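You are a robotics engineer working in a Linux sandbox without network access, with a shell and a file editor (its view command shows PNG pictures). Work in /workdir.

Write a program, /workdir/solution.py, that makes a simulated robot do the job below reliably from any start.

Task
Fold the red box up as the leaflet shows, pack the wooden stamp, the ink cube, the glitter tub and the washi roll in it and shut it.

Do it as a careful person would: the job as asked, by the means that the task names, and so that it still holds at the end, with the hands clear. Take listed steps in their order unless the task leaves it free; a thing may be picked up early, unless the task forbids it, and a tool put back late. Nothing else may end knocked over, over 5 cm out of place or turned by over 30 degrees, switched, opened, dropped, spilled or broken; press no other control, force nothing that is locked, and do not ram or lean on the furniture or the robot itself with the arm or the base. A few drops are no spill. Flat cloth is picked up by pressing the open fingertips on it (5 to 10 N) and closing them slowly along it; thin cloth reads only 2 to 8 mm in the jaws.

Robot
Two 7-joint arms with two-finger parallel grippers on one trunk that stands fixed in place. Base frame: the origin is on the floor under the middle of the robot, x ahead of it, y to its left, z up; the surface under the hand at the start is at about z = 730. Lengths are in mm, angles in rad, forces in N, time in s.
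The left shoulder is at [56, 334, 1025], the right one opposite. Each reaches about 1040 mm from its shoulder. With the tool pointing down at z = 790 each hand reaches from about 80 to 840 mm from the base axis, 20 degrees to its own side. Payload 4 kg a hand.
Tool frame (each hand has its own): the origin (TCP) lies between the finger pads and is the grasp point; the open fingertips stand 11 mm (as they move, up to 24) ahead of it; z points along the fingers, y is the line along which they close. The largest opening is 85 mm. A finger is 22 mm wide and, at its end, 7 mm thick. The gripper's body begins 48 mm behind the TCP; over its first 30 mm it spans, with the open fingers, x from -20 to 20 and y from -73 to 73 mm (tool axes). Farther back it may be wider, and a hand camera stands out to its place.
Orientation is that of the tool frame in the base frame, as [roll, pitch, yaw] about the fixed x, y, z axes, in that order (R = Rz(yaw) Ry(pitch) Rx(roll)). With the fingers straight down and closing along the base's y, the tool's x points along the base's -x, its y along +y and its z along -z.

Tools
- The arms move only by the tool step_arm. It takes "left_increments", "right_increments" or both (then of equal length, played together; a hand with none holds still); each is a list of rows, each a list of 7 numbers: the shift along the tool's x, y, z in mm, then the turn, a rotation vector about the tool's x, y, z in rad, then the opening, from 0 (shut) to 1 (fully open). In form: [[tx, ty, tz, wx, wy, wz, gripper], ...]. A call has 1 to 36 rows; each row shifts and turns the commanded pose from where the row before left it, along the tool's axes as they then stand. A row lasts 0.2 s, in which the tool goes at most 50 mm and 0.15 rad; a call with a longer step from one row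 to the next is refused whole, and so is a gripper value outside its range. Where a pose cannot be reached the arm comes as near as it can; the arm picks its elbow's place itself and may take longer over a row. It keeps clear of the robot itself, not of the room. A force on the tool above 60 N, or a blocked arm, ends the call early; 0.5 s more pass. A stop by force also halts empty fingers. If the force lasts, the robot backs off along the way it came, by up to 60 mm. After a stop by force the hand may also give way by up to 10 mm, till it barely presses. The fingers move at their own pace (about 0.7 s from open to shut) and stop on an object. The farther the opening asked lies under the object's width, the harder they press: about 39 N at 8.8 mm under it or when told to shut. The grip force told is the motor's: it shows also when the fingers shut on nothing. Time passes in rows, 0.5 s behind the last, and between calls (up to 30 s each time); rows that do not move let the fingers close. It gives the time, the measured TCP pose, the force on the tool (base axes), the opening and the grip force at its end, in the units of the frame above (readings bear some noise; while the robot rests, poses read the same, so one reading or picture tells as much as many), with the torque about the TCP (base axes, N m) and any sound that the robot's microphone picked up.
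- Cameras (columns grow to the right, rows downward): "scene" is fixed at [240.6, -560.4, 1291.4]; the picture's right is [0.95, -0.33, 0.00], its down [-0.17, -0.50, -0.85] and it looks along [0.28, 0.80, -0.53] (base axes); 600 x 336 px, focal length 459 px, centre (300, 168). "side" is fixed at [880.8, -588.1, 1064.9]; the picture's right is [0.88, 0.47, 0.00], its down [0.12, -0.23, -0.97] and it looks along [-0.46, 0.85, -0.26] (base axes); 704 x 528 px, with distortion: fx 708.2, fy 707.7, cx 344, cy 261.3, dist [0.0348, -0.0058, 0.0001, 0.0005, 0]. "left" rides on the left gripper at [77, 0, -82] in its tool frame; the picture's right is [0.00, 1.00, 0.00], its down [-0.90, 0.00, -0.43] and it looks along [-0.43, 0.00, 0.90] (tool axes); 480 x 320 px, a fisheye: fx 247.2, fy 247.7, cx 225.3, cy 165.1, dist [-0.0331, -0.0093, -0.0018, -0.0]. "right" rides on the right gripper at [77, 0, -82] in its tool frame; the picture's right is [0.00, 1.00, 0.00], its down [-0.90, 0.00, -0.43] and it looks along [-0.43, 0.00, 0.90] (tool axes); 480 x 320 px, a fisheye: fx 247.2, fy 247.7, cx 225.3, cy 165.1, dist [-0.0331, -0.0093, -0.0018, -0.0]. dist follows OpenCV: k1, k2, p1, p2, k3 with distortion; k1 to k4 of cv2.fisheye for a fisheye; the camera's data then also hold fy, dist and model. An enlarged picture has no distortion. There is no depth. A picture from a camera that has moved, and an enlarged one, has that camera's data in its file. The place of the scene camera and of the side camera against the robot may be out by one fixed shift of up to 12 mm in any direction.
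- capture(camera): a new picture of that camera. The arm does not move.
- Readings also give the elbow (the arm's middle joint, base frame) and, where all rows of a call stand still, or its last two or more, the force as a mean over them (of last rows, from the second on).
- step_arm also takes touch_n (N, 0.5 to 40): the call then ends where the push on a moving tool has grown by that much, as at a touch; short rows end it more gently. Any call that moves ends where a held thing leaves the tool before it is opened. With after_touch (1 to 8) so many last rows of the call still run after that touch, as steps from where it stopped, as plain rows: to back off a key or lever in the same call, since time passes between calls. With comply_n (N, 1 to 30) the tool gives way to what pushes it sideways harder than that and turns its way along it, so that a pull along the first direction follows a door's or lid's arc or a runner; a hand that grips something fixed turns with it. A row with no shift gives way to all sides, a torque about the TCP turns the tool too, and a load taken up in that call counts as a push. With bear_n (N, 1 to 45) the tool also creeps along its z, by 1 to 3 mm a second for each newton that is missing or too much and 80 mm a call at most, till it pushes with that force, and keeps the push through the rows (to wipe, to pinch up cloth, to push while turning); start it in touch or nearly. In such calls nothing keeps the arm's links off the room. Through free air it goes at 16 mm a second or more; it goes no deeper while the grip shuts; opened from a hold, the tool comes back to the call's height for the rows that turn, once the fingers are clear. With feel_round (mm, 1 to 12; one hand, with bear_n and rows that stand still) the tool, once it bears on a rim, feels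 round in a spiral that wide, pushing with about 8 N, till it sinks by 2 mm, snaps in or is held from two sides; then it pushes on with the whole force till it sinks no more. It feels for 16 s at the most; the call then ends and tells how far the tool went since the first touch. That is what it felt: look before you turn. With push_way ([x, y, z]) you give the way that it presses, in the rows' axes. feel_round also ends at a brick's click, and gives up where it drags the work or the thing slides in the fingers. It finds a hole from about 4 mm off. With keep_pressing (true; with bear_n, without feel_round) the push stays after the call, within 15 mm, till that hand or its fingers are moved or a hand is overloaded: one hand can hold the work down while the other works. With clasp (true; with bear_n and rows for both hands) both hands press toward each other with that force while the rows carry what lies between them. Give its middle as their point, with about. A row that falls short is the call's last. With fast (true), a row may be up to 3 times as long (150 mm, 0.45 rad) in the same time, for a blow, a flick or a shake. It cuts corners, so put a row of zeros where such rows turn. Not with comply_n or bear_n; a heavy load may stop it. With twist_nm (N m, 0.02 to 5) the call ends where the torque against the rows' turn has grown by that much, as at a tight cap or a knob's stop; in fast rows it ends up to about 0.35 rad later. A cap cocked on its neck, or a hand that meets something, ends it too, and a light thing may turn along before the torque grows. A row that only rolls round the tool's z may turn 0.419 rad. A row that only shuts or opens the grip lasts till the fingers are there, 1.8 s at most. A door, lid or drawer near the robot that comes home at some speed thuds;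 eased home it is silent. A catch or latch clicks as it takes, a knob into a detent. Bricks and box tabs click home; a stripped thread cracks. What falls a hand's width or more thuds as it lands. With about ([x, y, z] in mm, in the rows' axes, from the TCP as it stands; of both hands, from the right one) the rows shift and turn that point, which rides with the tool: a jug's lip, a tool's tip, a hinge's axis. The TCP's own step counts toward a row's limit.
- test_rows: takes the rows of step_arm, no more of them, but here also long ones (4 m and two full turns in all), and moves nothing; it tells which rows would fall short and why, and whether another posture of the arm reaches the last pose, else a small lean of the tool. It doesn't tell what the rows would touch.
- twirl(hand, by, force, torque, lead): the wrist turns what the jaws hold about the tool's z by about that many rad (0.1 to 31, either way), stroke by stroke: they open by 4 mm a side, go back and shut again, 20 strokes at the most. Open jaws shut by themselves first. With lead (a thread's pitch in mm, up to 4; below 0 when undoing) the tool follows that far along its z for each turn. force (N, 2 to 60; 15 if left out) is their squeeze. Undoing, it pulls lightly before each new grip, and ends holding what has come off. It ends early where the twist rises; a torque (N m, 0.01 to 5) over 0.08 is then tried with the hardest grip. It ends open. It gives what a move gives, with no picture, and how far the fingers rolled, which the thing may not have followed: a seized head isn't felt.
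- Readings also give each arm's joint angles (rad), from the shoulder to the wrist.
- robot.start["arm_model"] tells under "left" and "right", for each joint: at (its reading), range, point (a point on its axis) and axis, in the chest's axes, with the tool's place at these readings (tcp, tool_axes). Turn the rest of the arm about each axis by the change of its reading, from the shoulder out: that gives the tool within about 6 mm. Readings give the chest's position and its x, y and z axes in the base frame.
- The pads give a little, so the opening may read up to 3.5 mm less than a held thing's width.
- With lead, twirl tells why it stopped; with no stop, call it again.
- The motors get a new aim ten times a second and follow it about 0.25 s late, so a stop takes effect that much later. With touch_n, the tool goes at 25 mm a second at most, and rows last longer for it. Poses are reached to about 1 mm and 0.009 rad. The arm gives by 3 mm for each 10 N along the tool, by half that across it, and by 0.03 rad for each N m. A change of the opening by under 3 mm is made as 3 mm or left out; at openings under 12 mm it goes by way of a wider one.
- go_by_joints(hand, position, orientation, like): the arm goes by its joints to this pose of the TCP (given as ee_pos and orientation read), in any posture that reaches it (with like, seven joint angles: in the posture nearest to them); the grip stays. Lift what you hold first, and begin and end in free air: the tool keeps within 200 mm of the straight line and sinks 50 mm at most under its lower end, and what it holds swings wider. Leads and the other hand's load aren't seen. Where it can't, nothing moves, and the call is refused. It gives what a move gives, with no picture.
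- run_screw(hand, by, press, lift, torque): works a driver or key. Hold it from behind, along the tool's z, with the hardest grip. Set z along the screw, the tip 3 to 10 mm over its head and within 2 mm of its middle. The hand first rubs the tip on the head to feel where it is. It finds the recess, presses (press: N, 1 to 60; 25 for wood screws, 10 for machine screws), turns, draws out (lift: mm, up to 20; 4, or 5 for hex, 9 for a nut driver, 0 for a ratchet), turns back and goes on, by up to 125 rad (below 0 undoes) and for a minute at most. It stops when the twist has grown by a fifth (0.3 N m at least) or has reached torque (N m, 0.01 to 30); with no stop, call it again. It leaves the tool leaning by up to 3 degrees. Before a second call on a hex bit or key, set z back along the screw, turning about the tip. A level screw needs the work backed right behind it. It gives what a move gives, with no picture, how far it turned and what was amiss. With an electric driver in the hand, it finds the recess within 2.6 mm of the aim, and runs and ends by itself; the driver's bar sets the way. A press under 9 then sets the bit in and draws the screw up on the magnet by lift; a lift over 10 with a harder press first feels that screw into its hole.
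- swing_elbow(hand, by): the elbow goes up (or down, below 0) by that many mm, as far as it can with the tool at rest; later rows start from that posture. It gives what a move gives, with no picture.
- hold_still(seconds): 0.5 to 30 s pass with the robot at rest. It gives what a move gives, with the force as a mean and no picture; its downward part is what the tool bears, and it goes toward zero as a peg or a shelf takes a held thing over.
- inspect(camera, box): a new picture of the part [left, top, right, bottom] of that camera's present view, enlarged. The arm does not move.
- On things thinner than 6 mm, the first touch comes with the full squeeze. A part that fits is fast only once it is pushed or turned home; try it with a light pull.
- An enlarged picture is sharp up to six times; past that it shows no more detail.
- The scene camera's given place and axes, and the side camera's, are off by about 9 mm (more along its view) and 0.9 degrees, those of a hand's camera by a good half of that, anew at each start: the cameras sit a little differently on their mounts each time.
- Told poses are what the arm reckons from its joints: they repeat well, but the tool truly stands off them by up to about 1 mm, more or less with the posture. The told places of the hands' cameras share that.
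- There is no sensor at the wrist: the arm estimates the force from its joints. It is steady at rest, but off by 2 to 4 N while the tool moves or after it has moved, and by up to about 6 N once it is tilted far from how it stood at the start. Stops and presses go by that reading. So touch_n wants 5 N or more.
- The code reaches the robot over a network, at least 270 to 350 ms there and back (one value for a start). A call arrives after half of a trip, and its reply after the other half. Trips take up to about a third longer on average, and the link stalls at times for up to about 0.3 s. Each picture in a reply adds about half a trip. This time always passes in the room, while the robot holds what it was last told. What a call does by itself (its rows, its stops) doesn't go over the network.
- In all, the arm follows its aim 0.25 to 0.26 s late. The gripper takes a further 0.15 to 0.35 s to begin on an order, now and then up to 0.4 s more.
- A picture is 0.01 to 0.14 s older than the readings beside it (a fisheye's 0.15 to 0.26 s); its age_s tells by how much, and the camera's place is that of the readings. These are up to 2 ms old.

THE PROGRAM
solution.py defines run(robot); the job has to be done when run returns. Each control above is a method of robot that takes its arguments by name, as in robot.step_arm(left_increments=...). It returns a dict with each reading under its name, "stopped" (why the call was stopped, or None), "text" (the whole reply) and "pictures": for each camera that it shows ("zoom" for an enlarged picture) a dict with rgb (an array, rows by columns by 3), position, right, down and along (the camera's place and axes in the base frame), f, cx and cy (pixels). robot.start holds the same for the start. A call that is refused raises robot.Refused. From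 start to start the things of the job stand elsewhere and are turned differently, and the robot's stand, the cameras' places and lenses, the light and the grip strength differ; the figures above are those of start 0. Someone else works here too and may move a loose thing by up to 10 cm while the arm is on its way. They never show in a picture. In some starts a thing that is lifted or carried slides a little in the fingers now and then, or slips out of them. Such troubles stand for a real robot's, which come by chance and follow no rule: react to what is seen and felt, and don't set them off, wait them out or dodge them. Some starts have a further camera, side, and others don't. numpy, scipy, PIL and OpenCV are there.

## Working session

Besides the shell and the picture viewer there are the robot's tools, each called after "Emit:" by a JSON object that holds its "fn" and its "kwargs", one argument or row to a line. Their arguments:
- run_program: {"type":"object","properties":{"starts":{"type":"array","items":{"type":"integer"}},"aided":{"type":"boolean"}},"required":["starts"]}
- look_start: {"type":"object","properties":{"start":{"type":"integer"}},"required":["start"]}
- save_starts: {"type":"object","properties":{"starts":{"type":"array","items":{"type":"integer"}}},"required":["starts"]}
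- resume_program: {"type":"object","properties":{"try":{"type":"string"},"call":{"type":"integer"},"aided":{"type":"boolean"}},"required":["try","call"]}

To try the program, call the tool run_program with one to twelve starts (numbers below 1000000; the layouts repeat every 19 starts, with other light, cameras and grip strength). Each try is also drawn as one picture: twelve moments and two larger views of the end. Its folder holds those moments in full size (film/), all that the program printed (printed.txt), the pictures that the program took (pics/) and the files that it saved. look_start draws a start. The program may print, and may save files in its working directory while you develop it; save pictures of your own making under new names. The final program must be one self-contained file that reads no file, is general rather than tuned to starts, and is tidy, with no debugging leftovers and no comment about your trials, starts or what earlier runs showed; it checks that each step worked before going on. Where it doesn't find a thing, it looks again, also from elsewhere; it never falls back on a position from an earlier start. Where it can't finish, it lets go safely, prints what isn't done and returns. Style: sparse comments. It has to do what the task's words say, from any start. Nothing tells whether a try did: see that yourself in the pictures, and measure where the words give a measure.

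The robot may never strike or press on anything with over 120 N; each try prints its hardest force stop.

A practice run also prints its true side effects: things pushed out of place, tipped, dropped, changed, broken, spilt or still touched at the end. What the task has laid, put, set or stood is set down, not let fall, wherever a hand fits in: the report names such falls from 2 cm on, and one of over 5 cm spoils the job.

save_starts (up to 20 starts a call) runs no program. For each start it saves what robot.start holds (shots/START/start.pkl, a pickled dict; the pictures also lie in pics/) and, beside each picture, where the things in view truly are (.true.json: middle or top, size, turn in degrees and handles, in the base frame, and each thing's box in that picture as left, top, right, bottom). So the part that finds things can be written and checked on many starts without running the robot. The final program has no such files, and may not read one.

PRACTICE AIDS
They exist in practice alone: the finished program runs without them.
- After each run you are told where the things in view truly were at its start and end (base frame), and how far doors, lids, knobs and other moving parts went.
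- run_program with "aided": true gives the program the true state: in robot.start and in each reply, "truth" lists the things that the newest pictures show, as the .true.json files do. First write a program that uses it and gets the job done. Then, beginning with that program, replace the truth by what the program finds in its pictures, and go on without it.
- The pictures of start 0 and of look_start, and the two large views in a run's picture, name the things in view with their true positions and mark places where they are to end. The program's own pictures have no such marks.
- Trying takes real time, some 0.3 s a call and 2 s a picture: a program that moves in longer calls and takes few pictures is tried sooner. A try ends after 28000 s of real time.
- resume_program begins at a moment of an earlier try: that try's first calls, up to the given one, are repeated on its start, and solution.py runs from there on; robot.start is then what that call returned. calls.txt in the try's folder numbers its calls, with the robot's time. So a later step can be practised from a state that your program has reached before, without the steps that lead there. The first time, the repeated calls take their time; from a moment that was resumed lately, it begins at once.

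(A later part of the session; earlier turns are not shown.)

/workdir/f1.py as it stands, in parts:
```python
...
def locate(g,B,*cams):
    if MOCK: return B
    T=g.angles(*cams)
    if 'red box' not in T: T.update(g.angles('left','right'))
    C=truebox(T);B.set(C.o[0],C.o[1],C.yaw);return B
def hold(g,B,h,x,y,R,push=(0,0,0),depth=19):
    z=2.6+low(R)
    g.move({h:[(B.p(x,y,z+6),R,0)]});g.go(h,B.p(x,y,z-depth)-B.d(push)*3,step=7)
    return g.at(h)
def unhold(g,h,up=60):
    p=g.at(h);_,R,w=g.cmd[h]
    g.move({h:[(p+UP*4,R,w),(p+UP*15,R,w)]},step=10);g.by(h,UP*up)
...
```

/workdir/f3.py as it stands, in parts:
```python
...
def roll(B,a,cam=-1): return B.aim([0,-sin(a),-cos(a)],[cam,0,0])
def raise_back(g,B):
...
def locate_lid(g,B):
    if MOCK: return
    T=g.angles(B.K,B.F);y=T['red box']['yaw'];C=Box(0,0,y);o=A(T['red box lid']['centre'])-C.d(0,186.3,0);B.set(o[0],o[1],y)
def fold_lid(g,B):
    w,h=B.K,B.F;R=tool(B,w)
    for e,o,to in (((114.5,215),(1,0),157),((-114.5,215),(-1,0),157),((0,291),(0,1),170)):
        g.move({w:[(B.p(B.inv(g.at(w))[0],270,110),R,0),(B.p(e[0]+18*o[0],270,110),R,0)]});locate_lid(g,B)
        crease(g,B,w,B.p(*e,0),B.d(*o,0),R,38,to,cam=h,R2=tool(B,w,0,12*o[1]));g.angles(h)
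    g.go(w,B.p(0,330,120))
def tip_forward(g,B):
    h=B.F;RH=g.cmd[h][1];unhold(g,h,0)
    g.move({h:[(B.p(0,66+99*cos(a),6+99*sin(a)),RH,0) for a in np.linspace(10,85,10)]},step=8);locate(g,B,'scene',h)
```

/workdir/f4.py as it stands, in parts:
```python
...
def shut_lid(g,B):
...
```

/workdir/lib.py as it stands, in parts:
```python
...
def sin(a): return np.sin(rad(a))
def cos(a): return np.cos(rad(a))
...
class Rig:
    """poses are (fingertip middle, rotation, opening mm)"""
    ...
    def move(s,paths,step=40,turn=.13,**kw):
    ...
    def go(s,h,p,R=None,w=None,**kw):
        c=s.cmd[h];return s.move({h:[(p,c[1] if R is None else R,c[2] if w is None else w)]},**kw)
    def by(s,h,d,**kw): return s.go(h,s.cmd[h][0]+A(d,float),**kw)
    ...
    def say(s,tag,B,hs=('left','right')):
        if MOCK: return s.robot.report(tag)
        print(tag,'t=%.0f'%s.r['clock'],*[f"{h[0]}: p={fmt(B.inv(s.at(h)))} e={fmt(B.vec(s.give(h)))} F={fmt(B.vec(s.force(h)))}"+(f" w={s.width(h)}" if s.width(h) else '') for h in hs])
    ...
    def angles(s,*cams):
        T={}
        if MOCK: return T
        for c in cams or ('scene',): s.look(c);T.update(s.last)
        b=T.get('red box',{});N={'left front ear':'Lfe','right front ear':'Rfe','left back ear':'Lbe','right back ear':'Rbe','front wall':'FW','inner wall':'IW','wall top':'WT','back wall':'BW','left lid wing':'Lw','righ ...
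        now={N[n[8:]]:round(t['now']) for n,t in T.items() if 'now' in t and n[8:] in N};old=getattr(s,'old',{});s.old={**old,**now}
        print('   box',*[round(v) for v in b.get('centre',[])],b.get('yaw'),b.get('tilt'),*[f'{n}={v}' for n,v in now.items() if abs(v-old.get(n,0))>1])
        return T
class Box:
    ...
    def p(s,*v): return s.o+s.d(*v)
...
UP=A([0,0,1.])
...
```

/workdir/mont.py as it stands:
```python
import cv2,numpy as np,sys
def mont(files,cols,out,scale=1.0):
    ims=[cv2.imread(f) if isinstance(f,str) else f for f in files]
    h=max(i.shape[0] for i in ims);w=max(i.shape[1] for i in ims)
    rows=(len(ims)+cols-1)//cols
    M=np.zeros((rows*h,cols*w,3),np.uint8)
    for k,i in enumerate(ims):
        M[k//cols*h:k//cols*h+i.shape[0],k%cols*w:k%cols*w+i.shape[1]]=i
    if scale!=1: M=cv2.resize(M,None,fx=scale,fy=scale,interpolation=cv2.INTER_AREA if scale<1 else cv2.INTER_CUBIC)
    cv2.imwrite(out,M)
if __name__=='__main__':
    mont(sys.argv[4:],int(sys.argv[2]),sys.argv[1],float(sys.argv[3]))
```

```bash
cd /workdir && cat f3.py f4.py e.py mk.sh pp.sh; echo ------; sed -n '/^def run/,$p' runs/028_start2/solution.py
```

```text
LID=[0.6,0.6,0.7,1.75,-0.7,1.0,0.2];MID=[0.4,0.65,0.1,1.7,-0.3,0.9,0.1]
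def roll(B,a,cam=-1): return B.aim([0,-sin(a),-cos(a)],[cam,0,0])
def raise_back(g,B):
    w,h=B.F,B.K;R=roll(B,-15);RH=roll(B,40)
    g.go(h,B.p(0,230,150));Box.away=True
    g.joints(h,B.p(0,140,150),roll(B,20),LID);g.joints(w,B.p(0,-95,150),R,MID);locate(g,B,w)
    g.go(h,B.p(0,104,70),RH);hold(g,B,h,0,104,RH,depth=22);locate(g,B,w)
    def at(a,pre=6,z=12):
        y,u=pre-144.3,z-1.3;k=np.interp(a,[60,90],[7.2,3])
        return B.p(0,71.5+y*cos(a)+u*sin(a)-k,1.3-y*sin(a)+u*cos(a)-1.9),R,0
    g.move({w:[at(0,-12,70),at(0,-12)]});g.move({w:[at(0)]},step=5);g.say('pre',B);g.angles()
    for a0,a1 in ((0,20),(20,55),(55,89)):
        g.move({w:[at(a) for a in np.linspace(a0,a1,9)[1:]]},step=8);g.say('swing',B);g.angles(w)
    g.r=g.robot.hold_still(seconds=1)
    g.move({w:[at(a) for a in np.linspace(89,42,10)]+[at(42,-8),at(42,-30)]},step=10);g.say('down',B);g.angles('scene',w)
    g.go(w,B.p(0,-110,170));unhold(g,h,0)
    g.move({h:[(B.p(0,104,25),roll(B,10),0),(B.p(0,95,60),roll(B,0),0),(B.p(0,90,200),roll(B,0),0)]},step=8)
    g.move({h:[(B.p(0,300,200),roll(B,0),0),(B.p(0,330,130),roll(B,0),0)]});g.go(w,B.p(0,0,130));locate(g,B,'scene',w)
def tip_back(g,B):
    h=B.F;RH=roll(B,-30)
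    g.move({h:[(B.p(0,66+99*cos(a),6+99*sin(a)),RH,0) for a in np.linspace(85,5,10)]},step=8);g.say('tipped',B,[h]);g.angles('scene',h)
    hold(g,B,h,0,165,RH,depth=22);g.say('hold',B,[h]);g.angles('scene',h)
def locate_lid(g,B):
    if MOCK: return
    T=g.angles(B.K,B.F);y=T['red box']['yaw'];C=Box(0,0,y);o=A(T['red box lid']['centre'])-C.d(0,186.3,0);B.set(o[0],o[1],y)
def fold_lid(g,B):
    w,h=B.K,B.F;R=tool(B,w)
    for e,o,to in (((114.5,215),(1,0),157),((-114.5,215),(-1,0),157),((0,291),(0,1),170)):
        g.move({w:[(B.p(B.inv(g.at(w))[0],270,110),R,0),(B.p(e[0]+18*o[0],270,110),R,0)]});locate_lid(g,B)
        crease(g,B,w,B.p(*e,0),B.d(*o,0),R,38,to,cam=h,R2=tool(B,w,0,12*o[1]));g.angles(h)
    g.go(w,B.p(0,330,120))
def tip_forward(g,B):
    h=B.F;RH=g.cmd[h][1];unhold(g,h,0)
    g.move({h:[(B.p(0,66+99*cos(a),6+99*sin(a)),RH,0) for a in np.linspace(10,85,10)]},step=8);locate(g,B,'scene',h)
BRACE=[0.3,0.7,0.0,1.7,-0.3,0.9,-1.6]
def across(B,lean): return B.aim([0,sin(lean),-cos(lean)],[0,-1,0])
def shut_lid(g,B):
    w,h=B.K,B.F;RH=across(B,8);RL=roll(B,35)
    g.go(h,B.p(0,-20,150),roll(B,0));g.joints(h,B.p(0,-78,150),RH,BRACE);locate(g,B,'scene',h)
    g.go(h,B.p(0,-77.5,57),w=50);g.go(h,B.p(0,-77.5,38),step=5);g.say('brace',B);g.angles()
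    g.move({w:[(B.p(0,310,15),RL,0)]})
    g.move({w:[(B.p(0,*v),RL,0) for v in ((200,20),(135,15),(110,25),(80,35))]},step=12);g.say('wall',B);g.angles('scene',h)
    g.r=g.robot.hold_still(seconds=5)
    def at(a,r=85): return B.p(0,71.5-r*sin(a)+9*cos(a),49.3+r*cos(a)+6*sin(a)),RL,0
    g.move({w:[at(10,30),at(20)]},step=12);g.say('slid',B);g.angles('scene',h)
    for a0,a1 in ((20,50),(50,68),(68,78),(78,90),(90,96)):
        g.move({w:[at(a) for a in np.linspace(a0,a1,5)[1:]]},step=6);g.say('lid%d'%a1,B);g.angles('scene',h)
def need(g,**kw):
    if MOCK: return
    bad={k:g.old.get(k) for k,v in kw.items() if g.old.get(k,v)<v}
    if bad: raise SystemExit(str(bad))
def run(robot):
    g=Rig(robot);B=Box(469,-32,180)
    try: job(g,B)
    except SystemExit as e: print('gave up',e)
def job(g,B):
    locate(g,B);need(g,FW=85,WT=85)
    raise_back(g,B);need(g,BW=20)
    tip_back(g,B)
    fold_lid(g,B)
    tip_forward(g,B)
    shut_lid(g,B);w,h='left','right'
    g.by(h,UP*25,step=5);g.say('lift',B);g.angles('scene',w)
    g.by(h,UP*100);g.angles('scene',w);unhold(g,w);g.angles('scene',w)
cat lib.py $@ > solution.py
cat $(ls -d runs/$1*)/printed.txt | grep -v "^  ! stops so far: [0-9]*$" | sed "s/'//g; s/  */ /g; s/\[ /[/g; s/right /R/g; s/left /L/g; s/front ear/fe/g; s/back ear/be/g; s/front wall/FW/; s/inner wall/IW/; s/wall top/WT/; s/back wall/BW/; s/lid wing/wing/g; s/lid flap/flap/; s/\.0,/,/g" | cut -c1-${2:-220}
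------
def run(robot):
    g=Rig(robot)
    B=Box(473,32,177) if MOCK else truebox({t['name']:t for t in robot.start['truth']})
    g.joints('left',A([500,110,920.]),aim([0,0,-1],[1,0,0]),FAR)
    g.joints('right',A([400,-110,920.]),aim([0,0,-1],[-1,0,0]),NEAR)
    drag(g,B,Box(455,-45,180));B=Box(460,-35,180);locate(g,B)
    g.move({'left':[(B.p(-60,-60,120),g.cmd['left'][1],0)],'right':[(B.p(148,100,120),g.cmd['right'][1],0)]})
    fold_side(g,B,1);locate(g,B)
    fold_side(g,B,-1);locate(g,B)
    g.move({'left':[(B.p(-60,-100,120),g.cmd['left'][1],0)],'right':[(B.p(100,110,120),g.cmd['right'][1],0)]})
    fold_ears(g,B,1,156);locate(g,B)
    fold_ears(g,B,-1,150);locate(g,B)
    fold_front(g,B);locate(g,B)
    raise_back(g,B)
    tip_back(g,B)
    fold_lid(g,B)
    tip_forward(g,B)
    shut_lid(g,B);w,h='left','right'
    g.go(h,B.p(0,-35,44),step=5);g.say('press',B);g.angles('scene',w)
    g.by(h,UP*30,step=5);g.say('lift',B);g.angles('scene',w)
    g.by(h,UP*100);g.angles('scene',w);g.by(w,UP*50);g.angles('scene',w)
```

```bash
cd /workdir && ls runs | tail -5; ls runs/031_start2 runs/031_start2/film runs/031_start2/pics; sh pp.sh 031; cat runs/031_start2/calls.txt | tail -50 | cut -c1-120; ls v | head -80
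```

```text
027_start2
028_start2
029_start2
030_start2
031_start2
runs/031_start2:
calls.txt
film
film.png
pics
printed.txt
solution.py

runs/031_start2/film:
00_100s.png
01_112s.png
02_152s.png
03_170s.png
04_194s.png
05_219s.png
06_258s.png
07_288s.png
08_304s.png
09_331s.png
10_356s.png
11_364s.png

runs/031_start2/pics:
168_scene.json
168_scene.png
169_scene.json
169_scene.png
173_left.json
173_left.png
178_left.json
178_left.png
181_scene.json
181_scene.png
183_left.json
183_left.png
185_left.json
185_left.png
187_left.json
187_left.png
191_scene.json
191_scene.png
192_left.json
192_left.png
199_scene.json
199_scene.png
200_left.json
200_left.png
202_scene.json
202_scene.png
203_left.json
203_left.png
206_scene.json
206_scene.png
207_left.json
207_left.png
209_right.json
209_right.png
210_left.json
210_left.png
 box 469 -32 732 180.0 0 WT=89 Rbe=89 Lfe=90 IW=90 FW=89 Rs=89 Ls=89 Lbe=89 Rfe=90
 box 469 -32 732 180.0 0
 box 469 -31 731 180.0 0
pre t=311 l: p=-1,-81,10 e=-1,-7,0 F=2,-12,3 r: p=0,104,5 e=0,-0,20 F=6,4,45
 box 469 -31 731 180.0 0
swing t=314 l: p=-1,-67,58 e=-1,-5,1 F=2,-9,2 r: p=0,104,5 e=0,-0,20 F=6,4,45
 box 469 -36 756 180.0 20 BW=20
swing t=318 l: p=-1,-9,123 e=-1,-3,4 F=3,-8,7 r: p=0,104,5 e=0,-0,20 F=6,4,45
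 box 468 -62 790 180.0 55 BW=54
swing t=323 l: p=-1,77,147 e=-1,0,10 F=2,-4,13 r: p=0,104,5 e=0,-0,20 F=6,4,45
 box 468 -104 803 179.0 91 BW=90 Rbe=91 Lbe=91
down t=331 l: p=-1,-59,125 e=-1,-1,1 F=-1,1,-1 r: p=0,104,5 e=0,-1,20 F=6,4,45
 box 469 -49 778 179.0 41 BW=41 Rbe=88 Lbe=88
 box 467 -70 777 179.0 39
tipped t=355 l: p=-5,166,41 e=-5,2,26 F=6,-10,33
 box 464 -313 731 178.0 0 FW=91
hold t=359 l: p=-1,166,4 e=-1,1,19 F=7,-9,28
 box 466 -322 731 179.0 0 FW=89 BW=38
 box 466 -322 731 179.0 0
Traceback (most recent call last):
 File "solution.py", line 282, in run
 try: job(g,B)
 ~~~^^^^^
 File "solution.py", line 288, in job
 fold_lid(g,B)
 ~~~~~~~~^^^^^
 File "solution.py", line 257, in fold_lid
 g.move({w:[(B.p(B.inv(g.at(w))[0],270,110),R,0),(B.p(e[0]+18*o[0],270,110),R,0)]});locate_lid(g,B)
 ~~~~~~~~~~^^^^^
 File "solution.py", line 253, in locate_lid
 T=g.angles(B.K,B.F);y=T[red box][yaw];C=Box(0,0,y);o=A(T[red box lid][centre])-C.d(0,186.3,0);B.set(o[0],o[1],y)
 ~^^^^^^^^^^^^^^^
KeyError: red box lid
127 275.5 s step_arm
128 275.8 s capture
129 277.7 s step_arm
130 279.4 s step_arm
131 280.4 s step_arm
132 282.0 s step_arm
133 283.4 s step_arm
134 285.8 s step_arm
135 287.4 s step_arm
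136 287.8 s capture
137 288.2 s capture
138 290.8 s step_arm
139 298.6 s go_by_joints
140 300.8 s go_by_joints
141 301.1 s capture
142 302.9 s step_arm
143 304.2 s step_arm
144 306.1 s step_arm
145 306.5 s capture
146 309.2 s step_arm
147 310.9 s step_arm
148 311.2 s capture
149 313.8 s step_arm
150 314.1 s capture
151 318.2 s step_arm
152 318.6 s capture
153 322.8 s step_arm
154 323.1 s capture
155 325.1 s hold_still
156 330.7 s step_arm
157 331.0 s capture
158 331.6 s capture
159 333.1 s step_arm
160 334.9 s step_arm
161 335.9 s step_arm
162 342.4 s step_arm
163 345.0 s step_arm
164 347.1 s step_arm
165 347.5 s capture
166 348.0 s capture
167 355.4 s step_arm
168 355.7 s capture
169 356.2 s capture
170 357.4 s step_arm
171 359.2 s step_arm
172 359.5 s capture
173 360.0 s capture
174 362.8 s step_arm
175 363.1 s capture
176 363.6 s capture
a.png
b.png
m.png
```

View /workdir/start0/pics/000_scene.png

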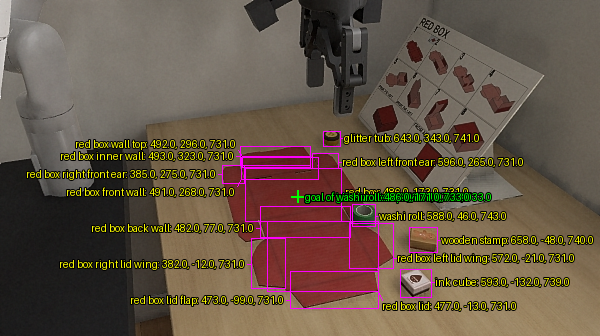

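```bash
cd /workdir && python3 mont.py v/m.png 3 1 runs/031_start2/film/07_288s.png runs/031_start2/film/08_304s.png runs/031_start2/film/09_331s.png runs/031_start2/pics/191_scene.png runs/031_start2/pics/199_scene.png runs/031_start2/pics/200_left.png; python3 -c "
from PIL import Image;print(Image.open('v/m.png').size)"; cat mock.py t.py | head -120
```

```text
(1920, 800)
import pickle,sys,copy
import numpy as np
from scipy.spatial.transform import Rotation as Rot
from lib import Arm,reach,A
def parts(w):
    # boxes in tool frame about the TCP: (x0,x1,yhalf,d0,d1) d measured back from the closed tip
    k=w/2;t=23.6-reach(w)
    return [(-11,11,13+k,t,45+t),(-20,20,33+k*.9,45+t,60+t),(-20,20,48+k*.55,60+t,75+t),(-20,20,62+k*.25,75,105),(-56,-36,15,110,165),(60,102,15,100,145),(36,80,12,130,150),(38,80,47,165,205)]
NAMES=['finger','link1','link2','link3','block','cam','bracket','module','body','wrist','forearm','upper']
def pts(w):
    P=[];N=[]
    for i,(a,b,y,d0,d1) in enumerate(parts(w)):
        G=np.stack(np.meshgrid(np.linspace(a,b,4),np.linspace(-y,y,7),23.6-np.linspace(d0,d1,4)),-1).reshape(-1,3);P.append(G);N+=[i]*len(G)
    for i,(r,d0,d1) in enumerate(((38,79,165),(42,165,333))):
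        th=np.linspace(0,2*np.pi,16,endpoint=False)
        for d in np.linspace(d0,d1,6): P.append(np.c_[r*np.cos(th),r*np.sin(th),0*th+23.6-d]);N+=[8+i]*16
    return np.concatenate(P),A(N)
def seg(X,a,b):
    t=np.clip((X-a)@(b-a)/((b-a)@(b-a)),0,1);return np.linalg.norm(X-a-t[:,None]*(b-a),axis=1)
def sdf(X,p,R,P,w):
    L=(X-p)@R;D=[]
    for a,b,y,d0,d1 in parts(w):
        q=abs(L-[(a+b)/2,0,23.6-(d0+d1)/2])-[(b-a)/2,y,(d1-d0)/2];D.append(np.linalg.norm(np.maximum(q,0),axis=1)+np.minimum(q.max(1),0))
    for r,d0,d1 in ((38,79,165),(42,165,333)):
        q=np.c_[np.hypot(L[:,0],L[:,1])-r,abs(L[:,2]-23.6+(d0+d1)/2)-(d1-d0)/2];D.append(np.linalg.norm(np.maximum(q,0),axis=1)+np.minimum(q.max(1),0))
    D.append(seg(X,P[5],P[3])-46);D.append(seg(X,P[3],P[1])-50)
    return A(D)
class Mock:
    class Refused(Exception): pass
    mock=True
    def __init__(s,k=2):
        s.start=pickle.load(open(f'shots/{k}/start.pkl','rb'));s.arm={h:Arm(s.start,h) for h in ('left','right')}
        s.q={h:A(s.start[h+'_joint angles']) for h in s.arm};s.w={h:85. for h in s.arm};s.t=0;s.cmd={h:s.arm[h].fk(s.q[h])[:2] for h in s.arm};s.reset();s.start.update(s.reply())
    def reset(s): s.st=dict(hand=(999,),arm=999,ymax=-999,ymin=999,xmax=0,lim=9,q6=9,q4=9,err=0,zlow=999)
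    def report(s,tag):
        t=s.st;print(f"  [{tag}] hand {t['hand']} arms {t['arm']:.0f} y {t['ymin']:.0f}..{t['ymax']:.0f} xmax {t['xmax']:.0f} zlow {t['zlow']:.0f} lim {t['lim']:.2f} |q6| {t['q6']:.2f} q4 {t['q4']:.2f} err {t['err']:.1f}",*[(np.round(s.q[h],2).tolist(),np.round(s.arm[h].fk(s.q[h])[2][3]).astype(int).tolist()) for h in s.arm]);s.reset()
    def check(s):
        F={h:s.arm[h].fk(s.q[h]) for h in s.arm};t=s.st
        for h,o in (('left','right'),('right','left')):
            X,N=pts(s.w[h]);X=X@F[h][1].T+F[h][0];D=sdf(X,*F[o][:3],s.w[o]);i,j=np.unravel_index(D.argmin(),D.shape)
            if D[i,j]<t['hand'][0]: t['hand']=(int(D[i,j]),h[0]+NAMES[N[j]],o[0]+NAMES[i])
            P=F[h][2];Y=np.r_[np.linspace(P[5],P[3],12),np.linspace(P[3],P[1],12)];Q=F[o][2]
            t['arm']=min(t['arm'],seg(Y,Q[5],Q[3]).min()-92,seg(Y,Q[3],Q[1]).min()-96)
            t['ymax']=max(t['ymax'],X[:,1].max(),P[3][1]+55,P[5][1]+50);t['ymin']=min(t['ymin'],X[:,1].min(),P[3][1]-55,P[5][1]-50);t['xmax']=max(t['xmax'],X[:,0].max())
            t['zlow']=min(t['zlow'],X[N>0,2].min()-730)
            t['lim']=min(t['lim'],(s.arm[h].lim[:,1]-s.q[h]).min(),(s.q[h]-s.arm[h].lim[:,0]).min());t['q6']=min(t['q6'],abs(s.q[h][5]));t['q4']=min(t['q4'],s.q[h][3])
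    def reply(s):
        r=dict(clock=s.t,text='',stopped=None)
        for h in s.arm:
            p,R,P,_=s.arm[h].fk(s.q[h]);r.update({h+'_ee_pos':p,h+'_orientation':Rot.from_matrix(R).as_euler('xyz'),h+'_contact_force':np.zeros(3),h+'_grip_width':s.w[h],h+'_joint angles':s.q[h],h+'_elbow':P[3],h+'_grip_force':0})
        return r
    def step_arm(s,**kw):
        rows={h:kw[h+'_increments'] for h in s.arm if h+'_increments' in kw}
        for i in range(len(next(iter(rows.values())))):
            for h,v in rows.items():
                p,R=s.cmd[h];r=A(v[i]);p=p+R@r[:3];R=R@Rot.from_rotvec(r[3:6]).as_matrix();s.cmd[h]=p,R;s.w[h]=r[6]*85
                assert np.linalg.norm(r[:3])<=50 and np.linalg.norm(r[3:6])<=.15
                a=s.arm[h];p0,R0=a.fk(s.q[h])[:2];rv=Rot.from_matrix(R0.T@R).as_rotvec()
                if np.linalg.norm(p-p0)+np.linalg.norm(rv)>1e-3:
                    for t in (.33,.66,1): s.q[h]=a.step(s.q[h],p0+(p-p0)*t,R0@Rot.from_rotvec(rv*t).as_matrix(),n=2)
                s.st['err']=max(s.st['err'],np.linalg.norm(a.fk(s.q[h])[0]-p))
            s.check();s.t+=.2
        s.t+=.9;return s.reply()
    def go_by_joints(s,hand,position,orientation,like):
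        R=Rot.from_euler('xyz',orientation).as_matrix();a=s.arm[hand];q=a.follow(A(like,float),A(position),R)
        for _ in range(60):
            n=np.linalg.svd(a.fk(q)[3])[2][-1];q=a.step(q+n*(n@(A(like)-q))*.5,A(position),R,n=2)
        q0=s.q[hand]
        for t in np.linspace(0,1,12): s.q[hand]=q0+(q-q0)*t;s.check()
        s.cmd[hand]=A(position),R;s.t+=5;return s.reply()
    def hold_still(s,seconds): s.t+=seconds;return s.reply()
from mock import *
for f in ('lib','f1','f2','f3','f4','e'): exec(open(f+'.py').read())
r=Mock();g=Rig(r);B=Box(473,-36,180)
g.grip('left',0);g.grip('right',0)
g.joints('right',B.p(60,82,120),tool(B,'right',0,24),NEAR);g.joints('left',B.p(-45,-175,110),tool(B,'left',0,-45),FORK);g.go('left',B.p(-45,-68,160),tool(B,'left'));g.say('j',B)
r.start.update(r.reply())
run(r)
```

View /workdir/v/m.png

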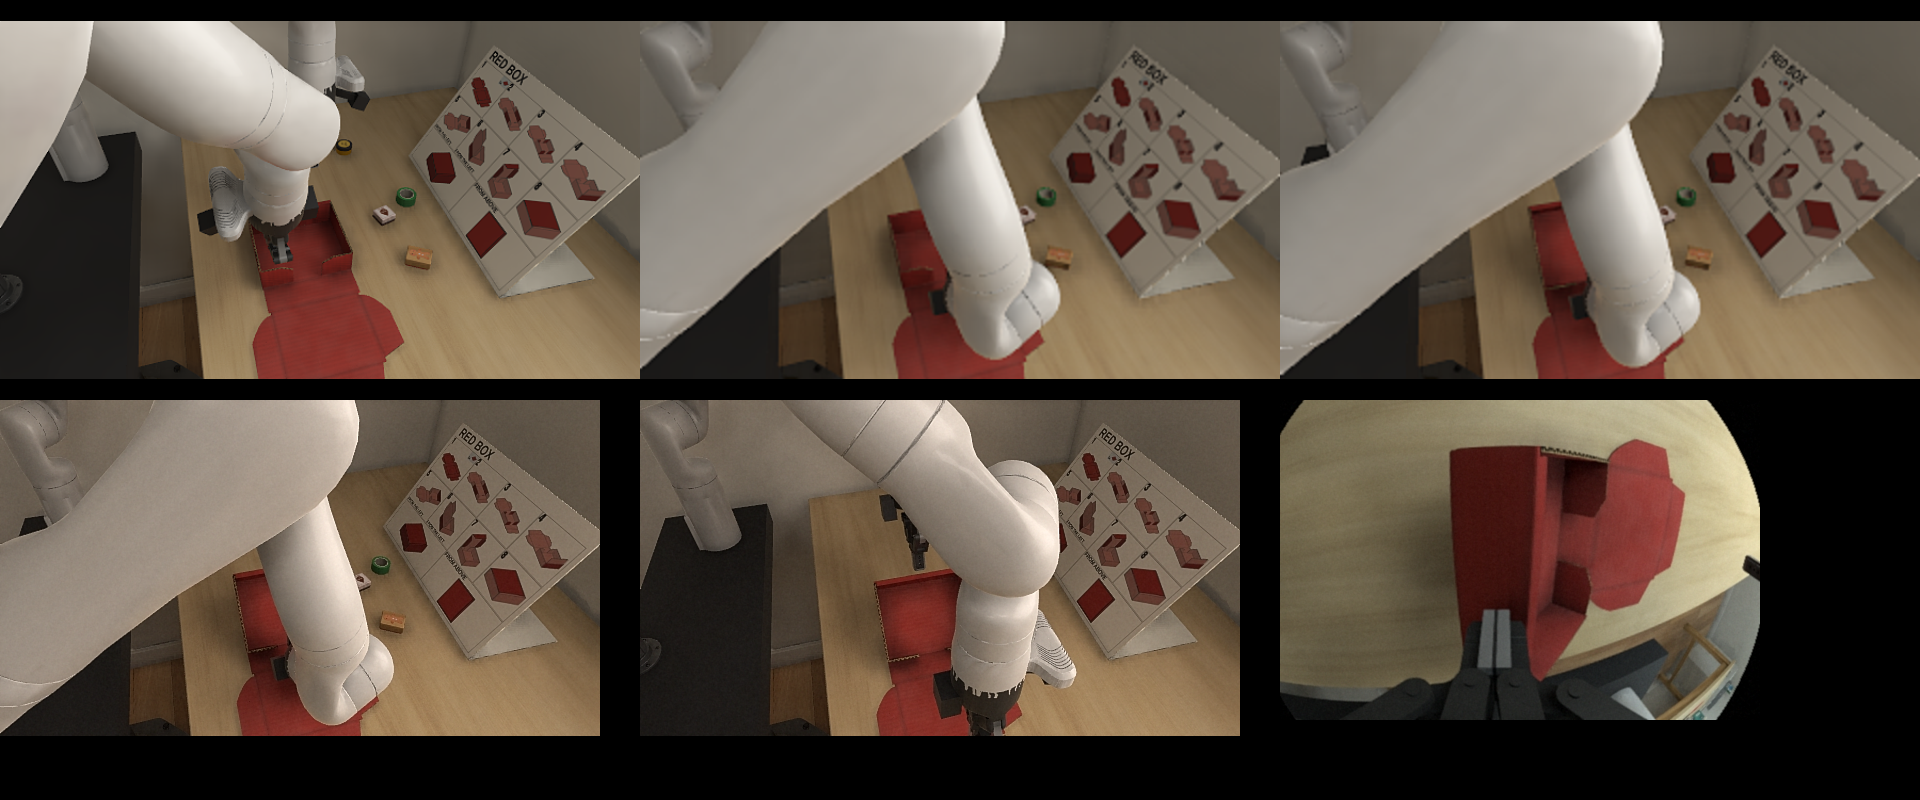

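```bash
cd /workdir && python3 - <<'E'
s=open('f3.py').read()
a=s.index("    g.go(w,B.p(0,-110,170));unhold");b=s.index("def locate_lid")
s=s[:a]+'''    g.go(w,B.p(0,-110,190));unhold(g,h,0)
    g.move({h:[(B.p(0,106,25),roll(B,15),0),(B.p(0,112,60),roll(B,5),0),(B.p(0,120,200),roll(B,0),0)]},step=12)
    g.move({h:[(B.p(0,300,200),roll(B,0),0),(B.p(0,330,130),roll(B,0),0)]});g.go(w,B.p(0,60,190));locate_lid(g,B)
def tip_back(g,B):
    h=B.F;RH=roll(B,-30)
    g.move({h:[(B.p(0,110,150),RH,0),(B.p(0,150,80),RH,0)]});g.move({h:[(B.p(0,165,12),RH,0)]},step=12)
    hold(g,B,h,0,165,RH,depth=22);g.say('hold',B,[h]);g.angles('scene',h)
'''+s[b:]
s=s.replace('''g.move({h:[(B.p(0,66+99*cos(a),6+99*sin(a)),RH,0) for a in np.linspace(10,85,10)]},step=8);locate(g,B,'scene',h)''','''g.move({h:[(B.p(0,66+99*cos(a),6+99*sin(a)),RH,0) for a in np.linspace(10,85,10)]},step=8);g.angles('scene',h)
    g.move({h:[(B.p(0,10,90),roll(B,-10),0),(B.p(0,0,60),roll(B,-5),0),(B.p(0,0,6),roll(B,0),0)]},step=8);g.by(h,UP*130);locate(g,B,'scene',h)''')
open('f3.py','w').write(s)
E
cat > e.py <<'E'
def need(g,**kw):
    if MOCK: return
    bad={k:g.old.get(k) for k,v in kw.items() if g.old.get(k,v)<v}
    if bad: raise SystemExit(str(bad))
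def run(robot):
    g=Rig(robot);B=Box(469,-32,180)
    try: job(g,B)
    except SystemExit as e: print('gave up',e)
def job(g,B):
    locate(g,B);need(g,FW=85,WT=85)
    raise_back(g,B);need(g,BW=20)
    tip_back(g,B)
    fold_lid(g,B)
    tip_forward(g,B)
    shut_lid(g,B);w,h='left','right'
    g.by(h,UP*25,step=5);g.say('lift',B);g.angles('scene',w)
    g.by(h,UP*100);g.angles('scene',w);unhold(g,w);g.angles('scene',w)
E
sh mk.sh f1.py f2.py f3.py f4.py e.py; python3 t.py 2>&1 | cut -c1-150 | tail -40
```

```text
  [j] hand (92, 'llink3', 'rlink3') arms 220 y -507..425 xmax 620 zlow 118 lim 0.21 |q6| 0.54 q4 1.35 err 0.0 ([0.93, 0.73, 0.66, 1.35, -0.45, 1.21, -
  [pre] hand (109, 'llink3', 'rlink3') arms 229 y -602..295 xmax 620 zlow -1 lim 0.20 |q6| 0.48 q4 1.35 err 0.0 ([0.46, 0.76, 0.01, 1.83, -0.53, 0.49,
  [swing] hand (139, 'llink3', 'rlink3') arms 335 y -400..261 xmax 571 zlow -1 lim 0.54 |q6| 0.51 q4 1.79 err 0.0 ([0.52, 0.68, 0.06, 1.79, -0.49, 0.6
  [swing] hand (105, 'lfinger', 'rlink3') arms 267 y -400..258 xmax 571 zlow -1 lim 0.54 |q6| 0.63 q4 1.63 err 0.0 ([0.66, 0.62, 0.13, 1.63, -0.42, 0.
  [swing] hand (49, 'lfinger', 'rlink3') arms 184 y -400..236 xmax 571 zlow -1 lim 0.54 |q6| 0.81 q4 1.41 err 0.0 ([0.8, 0.69, 0.16, 1.41, -0.39, 0.91
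  [down] hand (49, 'lfinger', 'rlink3') arms 184 y -400..268 xmax 571 zlow -1 lim 0.54 |q6| 0.74 q4 1.41 err 0.0 ([0.57, 0.56, 0.12, 1.72, -0.43, 0.79
  [hold] hand (105, 'llink3', 'rlink3') arms 214 y -424..307 xmax 571 zlow -1 lim 0.53 |q6| 0.39 q4 1.38 err 0.0 ([0.62, 1.01, -0.17, 1.48, -0.71, 0.3
   at30 0.0 0,0,0
  [pry] hand (25, 'llink3', 'rcam') arms 160 y -394..182 xmax 571 zlow 7 lim 0.13 |q6| 0.32 q4 1.48 err 0.0 ([0.62, 1.01, -0.17, 1.48, -0.71, 0.39, -0
  [over] hand (18, 'rbody', 'llink3') arms 145 y -309..182 xmax 571 zlow 7 lim 0.12 |q6| 0.34 q4 1.48 err 0.0 ([0.62, 1.01, -0.17, 1.48, -0.71, 0.39, 
   at30 -0.0 0,0,0
  [pry] hand (18, 'rbody', 'llink3') arms 134 y -364..182 xmax 705 zlow 7 lim 0.22 |q6| 0.39 q4 1.44 err 0.0 ([0.62, 1.01, -0.17, 1.48, -0.71, 0.39, -
  [over] hand (18, 'rbody', 'llink3') arms 137 y -309..182 xmax 710 zlow 7 lim 0.77 |q6| 0.39 q4 1.46 err 0.0 ([0.62, 1.01, -0.17, 1.48, -0.71, 0.39, 
   at30 -0.0 0,0,0
  [pry] hand (18, 'rbody', 'llink3') arms 137 y -401..182 xmax 693 zlow 7 lim 0.52 |q6| 0.39 q4 1.48 err 0.0 ([0.62, 1.01, -0.17, 1.48, -0.71, 0.39, -
  [over] hand (11, 'rlink3', 'llink3') arms 195 y -464..182 xmax 571 zlow 7 lim 0.53 |q6| 0.39 q4 1.48 err 0.0 ([0.62, 1.01, -0.17, 1.48, -0.71, 0.39,
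  [brace] hand (11, 'rlink3', 'llink3') arms 214 y -481..273 xmax 573 zlow 7 lim 0.53 |q6| 0.39 q4 1.38 err 0.0 ([0.55, 0.72, 0.04, 1.75, -0.25, 0.62,
  [wall] hand (110, 'lblock', 'rlink3') arms 291 y -583..245 xmax 571 zlow 33 lim 0.53 |q6| 0.62 q4 1.75 err 0.0 ([0.55, 0.72, 0.04, 1.75, -0.25, 0.62
  [slid] hand (78, 'lblock', 'rfinger') arms 276 y -352..245 xmax 571 zlow 64 lim 0.53 |q6| 0.62 q4 1.75 err 0.0 ([0.55, 0.72, 0.04, 1.75, -0.25, 0.62
  [lid50] hand (48, 'lblock', 'rlink3') arms 235 y -319..245 xmax 571 zlow 80 lim 0.59 |q6| 0.62 q4 1.75 err 0.0 ([0.55, 0.72, 0.04, 1.75, -0.25, 0.62
  [lid68] hand (29, 'rlink3', 'lblock') arms 219 y -283..245 xmax 571 zlow 80 lim 0.60 |q6| 0.62 q4 1.75 err 0.0 ([0.55, 0.72, 0.04, 1.75, -0.25, 0.62
  [lid78] hand (21, 'lblock', 'rlink3') arms 213 y -271..245 xmax 571 zlow 80 lim 0.59 |q6| 0.62 q4 1.75 err 0.0 ([0.55, 0.72, 0.04, 1.75, -0.25, 0.62
  [lid90] hand (15, 'lblock', 'rlink3') arms 210 y -267..245 xmax 571 zlow 73 lim 0.59 |q6| 0.62 q4 1.75 err 0.0 ([0.55, 0.72, 0.04, 1.75, -0.25, 0.62
  [lid96] hand (15, 'lblock', 'rlink3') arms 209 y -263..245 xmax 571 zlow 64 lim 0.59 |q6| 0.62 q4 1.75 err 0.0 ([0.55, 0.72, 0.04, 1.75, -0.25, 0.62
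  [lift] hand (15, 'lblock', 'rlink3') arms 209 y -265..245 xmax 571 zlow 68 lim 0.59 |q6| 0.62 q4 1.75 err 0.0 ([0.55, 0.72, 0.04, 1.75, -0.25, 0.62,
```

Emit:
{"fn": "resume_program", "kwargs": {
  "try": "029_start2",
  "call": 136,
  "aided": true
}}

```text
start 2: the program ran to its end; ended at 537 s after 134 calls; force stops 0; side effects: none; picture: runs/032_start2/film.png
truly, at the start (base frame, mm): red box middle [473.0, 32.0, 732.0], turned 177.0 degrees; wooden stamp middle [677.0, -115.0, 740.0], turned 57.0 degrees; red box inside top [473.0, 30.0, 733.0], turned 177.0 degrees; ink cube middle [658.0, 8.0, 739.0], turned -166.0 degrees; glitter tub middle [653.0, 254.0, 741.0], turned 74.0 degrees; washi roll middle [725.0, 47.0, 740.0], turned 58.0 degrees; red box left lid wing middle [558.0, -162.0, 731.0], turned to 0.0 degrees (shut 90.0, open 0.0); red box lid middle [463.0, -154.0, 731.0], turned to 0.1 degrees (shut 90.0, open 0.0); red box lid flap middle [459.0, -240.0, 731.0], turned to -0.0 degrees (shut 90.0, open 0.0); red box back wall middle [468.0, -64.0, 732.0], turned to -0.1 degrees (shut 90.0, open 0.0); red box left back ear middle [573.0, -69.0, 732.0], turned to -0.0 degrees (shut 90.0, open 0.0); red box right lid wing middle [368.0, -153.0, 731.0], turned to 0.0 degrees (shut 90.0, open 0.0); red box inner wall middle [480.0, 182.0, 732.0], turned to 0.0 degrees (shut 90.0, open 0.0); red box wall top middle [479.0, 155.0, 732.0], turned to 0.0 degrees (shut 90.0, open 0.0); red box front wall middle [477.0, 127.0, 732.0], turned to -0.0 degrees (shut 90.0, open 0.0); red box right back ear middle [363.0, -58.0, 732.0], turned to -0.0 degrees (shut 90.0, open 0.0)
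truly, at the end (base frame, mm): red box middle [473.0, -34.0, 732.0], turned -180.0 degrees; wooden stamp middle [677.0, -115.0, 740.0], turned 57.0 degrees; red box inside top [473.0, -35.0, 733.0], turned -180.0 degrees; ink cube middle [658.0, 8.0, 739.0], turned -166.0 degrees; glitter tub middle [653.0, 254.0, 741.0], turned 74.0 degrees; washi roll middle [725.0, 47.0, 740.0], turned 58.0 degrees; red box lid flap middle [473.0, -88.0, 890.0], turned to 101.6 degrees (shut 90.0, open 0.0); red box wall top middle [473.0, 35.0, 780.0], turned to 88.7 degrees (shut 90.0, open 0.0); red box front wall middle [473.0, 38.0, 756.0], turned to 89.4 degrees (shut 90.0, open 0.0); red box inner wall middle [473.0, 31.0, 756.0], turned to 90.5 degrees (shut 90.0, open 0.0); red box lid middle [473.0, -121.0, 834.0], turned to 52.5 degrees (shut 90.0, open 0.0); red box left front ear middle [526.0, 35.0, 756.0], turned to 89.6 degrees (shut 90.0, open 0.0); red box right lid wing middle [397.0, -102.0, 832.0], turned to 92.1 degrees (shut 90.0, open 0.0); red box left lid wing middle [550.0, -102.0, 832.0], turned to 92.2 degrees (shut 90.0, open 0.0); red box left side middle [555.0, -34.0, 756.0], turned to 89.5 degrees (shut 90.0, open 0.0); red box right side middle [392.0, -34.0, 756.0], turned to 89.5 degrees (shut 90.0, open 0.0)
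truly, parts that move: red box left lid wing turns from 90 (shut) to 0 (open) degrees: 0 at the start, 0 to 154.6 on the way, 92.2 at the end; red box lid turns from 90 (shut) to 0 (open) degrees: 0.1 at the start, -0 to 92.8 on the way, 52.5 at the end; red box lid flap turns from 90 (shut) to 0 (open) degrees: -0 at the start, -0 to 169.7 on the way, 101.6 at the end; red box back wall turns from 90 (shut) to 0 (open) degrees: -0.1 at the start, -0.1 to 90.5 on the way, 87.5 at the end; red box left back ear turns from 90 (shut) to 0 (open) degrees: -0 at the start, -0 to 90.1 on the way, 88.5 at the end; red box right lid wing turns from 90 (shut) to 0 (open) degrees: 0 at the start, 0 to 154.3 on the way, 92.1 at the end; red box inner wall turns from 90 (shut) to 0 (open) degrees: 0 at the start, 0 to 90.5 on the way, 90.5 at the end; red box wall top turns from 90 (shut) to 0 (open) degrees: 0 at the start, 0 to 88.9 on the way, 88.7 at the end
 40
   pre 10.1 15,0,9 at 1.1 z 0.6
   at30 -0.9 -1,-1,-1
   box 471 -50 777 180.0 40
   pre 8.4 13,-3,9 at -1.6 z 0.7
   at30 8.1 10,1,-2
pry t=375 l: p=-3,162,5 e=-7,2,21 F=2,-3,25 r: p=92,210,30 e=0,0,-1 F=2,-1,1
   box 472 -50 777 -179.0 39 Rw=80
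over t=381 l: p=-3,162,5 e=-7,2,21 F=2,-3,25 r: p=62,209,15 e=-2,-0,2 F=-0,-1,5
   box 472 -50 777 -179.0 39 Rw=154
   box 472 -50 777 -179.0 39 Rw=92
   box 472 -50 777 -179.0 39
   pre 9.2 -17,-0,-2 at 0.2 z 2.0
   at30 7.8 -13,-0,-0
pry t=409 l: p=2,166,5 e=-5,3,21 F=2,-3,24 r: p=-92,215,32 e=-2,-0,0 F=-5,-1,-1
   box 472 -50 777 180.0 39 Lw=83
over t=415 l: p=1,166,5 e=-5,3,21 F=2,-3,25 r: p=-63,214,15 e=-1,-1,3 F=-2,-0,6
   box 472 -50 777 180.0 39 Lw=153
   box 472 -51 777 180.0 39 Lw=92
   box 472 -51 777 180.0 39
   pre 8.0 -0,12,4 at -1.0 z 0.7
   at30 8.6 -1,12,-1
pry t=442 l: p=-0,165,5 e=-5,3,21 F=2,-2,25 r: p=-1,267,38 e=-1,5,7 F=2,8,15
   box 472 -50 777 180.0 39 flap=76
over t=449 l: p=-0,165,5 e=-5,3,21 F=2,-3,25 r: p=-2,231,8 e=-2,-1,1 F=-3,-1,5
   box 472 -50 777 180.0 39 flap=169
   box 472 -51 777 180.0 39 flap=102
   box 472 -50 777 180.0 39
   box 472 -33 731 180.0 0 Lfe=90
   box 472 -33 731 180.0 0
brace t=493 l: p=-1,-76,50 e=-1,2,12 F=3,-1,20 w=51.7 r: p=-1,332,120 e=-1,0,0 F=-1,-2,-1
   box 472 -33 731 180.0 0
wall t=501 l: p=-1,-76,50 e=-1,2,12 F=3,-2,20 w=51.7 r: p=-1,81,35 e=-1,1,0 F=-3,1,-1
   box 473 -33 732 -180.0 0 BW=88 Lbe=90 Rbe=90
slid t=510 l: p=-2,-78,50 e=-2,-0,12 F=2,-4,22 w=51.9 r: p=-1,51,131 e=-1,1,0 F=-2,0,-2
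   box 473 -33 735 -180.0 2 lid=14 BW=90
lid50 t=514 l: p=-2,-76,50 e=-2,2,12 F=2,-1,21 w=51.7 r: p=-1,12,109 e=-1,0,0 F=-4,0,0
   box 473 -34 732 -180.0 0 lid=46
lid68 t=517 l: p=-2,-75,50 e=-2,2,12 F=2,-1,21 w=51.7 r: p=-1,-4,87 e=-1,0,-0 F=-1,-1,1
   box 473 -34 732 -180.0 0 lid=65
lid78 t=520 l: p=-2,-75,50 e=-2,2,12 F=2,-1,21 w=51.7 r: p=-1,-10,72 e=-1,-0,-1 F=-3,-1,1
   box 473 -34 732 -180.0 0 lid=76
lid90 t=523 l: p=-2,-75,50 e=-2,2,12 F=2,-0,21 w=51.7 r: p=-1,-14,55 e=-1,-1,-0 F=-1,-3,2
   box 473 -34 731 -180.0 0 lid=89
lid96 t=526 l: p=-2,-75,50 e=-2,2,12 F=2,-0,21 w=51.7 r: p=-0,-14,48 e=-0,0,2 F=-1,-0,6
   box 473 -34 731 -180.0 0 lid=93
lift t=528 l: p=-2,-75,50 e=-2,2,12 F=2,-1,21 w=51.7 r: p=-1,-14,71 e=-1,-0,-1 F=-1,-3,-1
   box 473 -34 731 -180.0 0 lid=81 BW=88
   box 473 -34 731 -180.0 0 lid=52 Lbe=88
  ! stopped in row 4 (left hand): the held thing left the tool; the commanded pose is now the measured one
   box 473 -34 732 -180.0 0 Rbe=88
```

```bash
cd /workdir && ls runs/032_start2/pics | grep png | tail -24 | tr '\n' ' '; tail -42 runs/032_start2/calls.txt | tr '\n' ';'; python3 mont.py v/m.png 4 1 $(ls runs/032_start2/pics/*_left.png | tail -8)
```

```text
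269_left.png 272_scene.png 273_left.png 276_scene.png 279_scene.png 280_left.png 283_scene.png 284_left.png 286_scene.png 287_left.png 289_scene.png 290_left.png 292_scene.png 293_left.png 295_scene.png 296_left.png 298_scene.png 299_left.png 301_scene.png 302_left.png 304_scene.png 305_left.png 309_scene.png 310_left.png 229 481.3 s capture;230 482.6 s step_arm;231 487.7 s go_by_joints;232 488.0 s capture;233 488.5 s capture;234 490.8 s step_arm;235 493.2 s step_arm;236 493.5 s capture;237 495.4 s step_arm;238 500.6 s step_arm;239 500.9 s capture;240 501.5 s capture;241 507.4 s hold_still;242 510.1 s step_arm;243 510.4 s capture;244 510.9 s capture;245 513.5 s step_arm;246 513.8 s capture;247 514.3 s capture;248 516.9 s step_arm;249 517.3 s capture;250 517.8 s capture;251 520.4 s step_arm;252 520.7 s capture;253 521.2 s capture;254 522.9 s step_arm;255 523.3 s capture;256 523.7 s capture;257 525.5 s step_arm;258 525.9 s capture;259 526.4 s capture;260 528.5 s step_arm;261 528.9 s capture;262 529.4 s capture;263 531.0 s step_arm;264 531.3 s capture;265 531.8 s capture;266 533.4 s step_arm;267 534.4 s step_arm;268 535.8 s step_arm;269 536.1 s capture;270 536.6 s capture;
```

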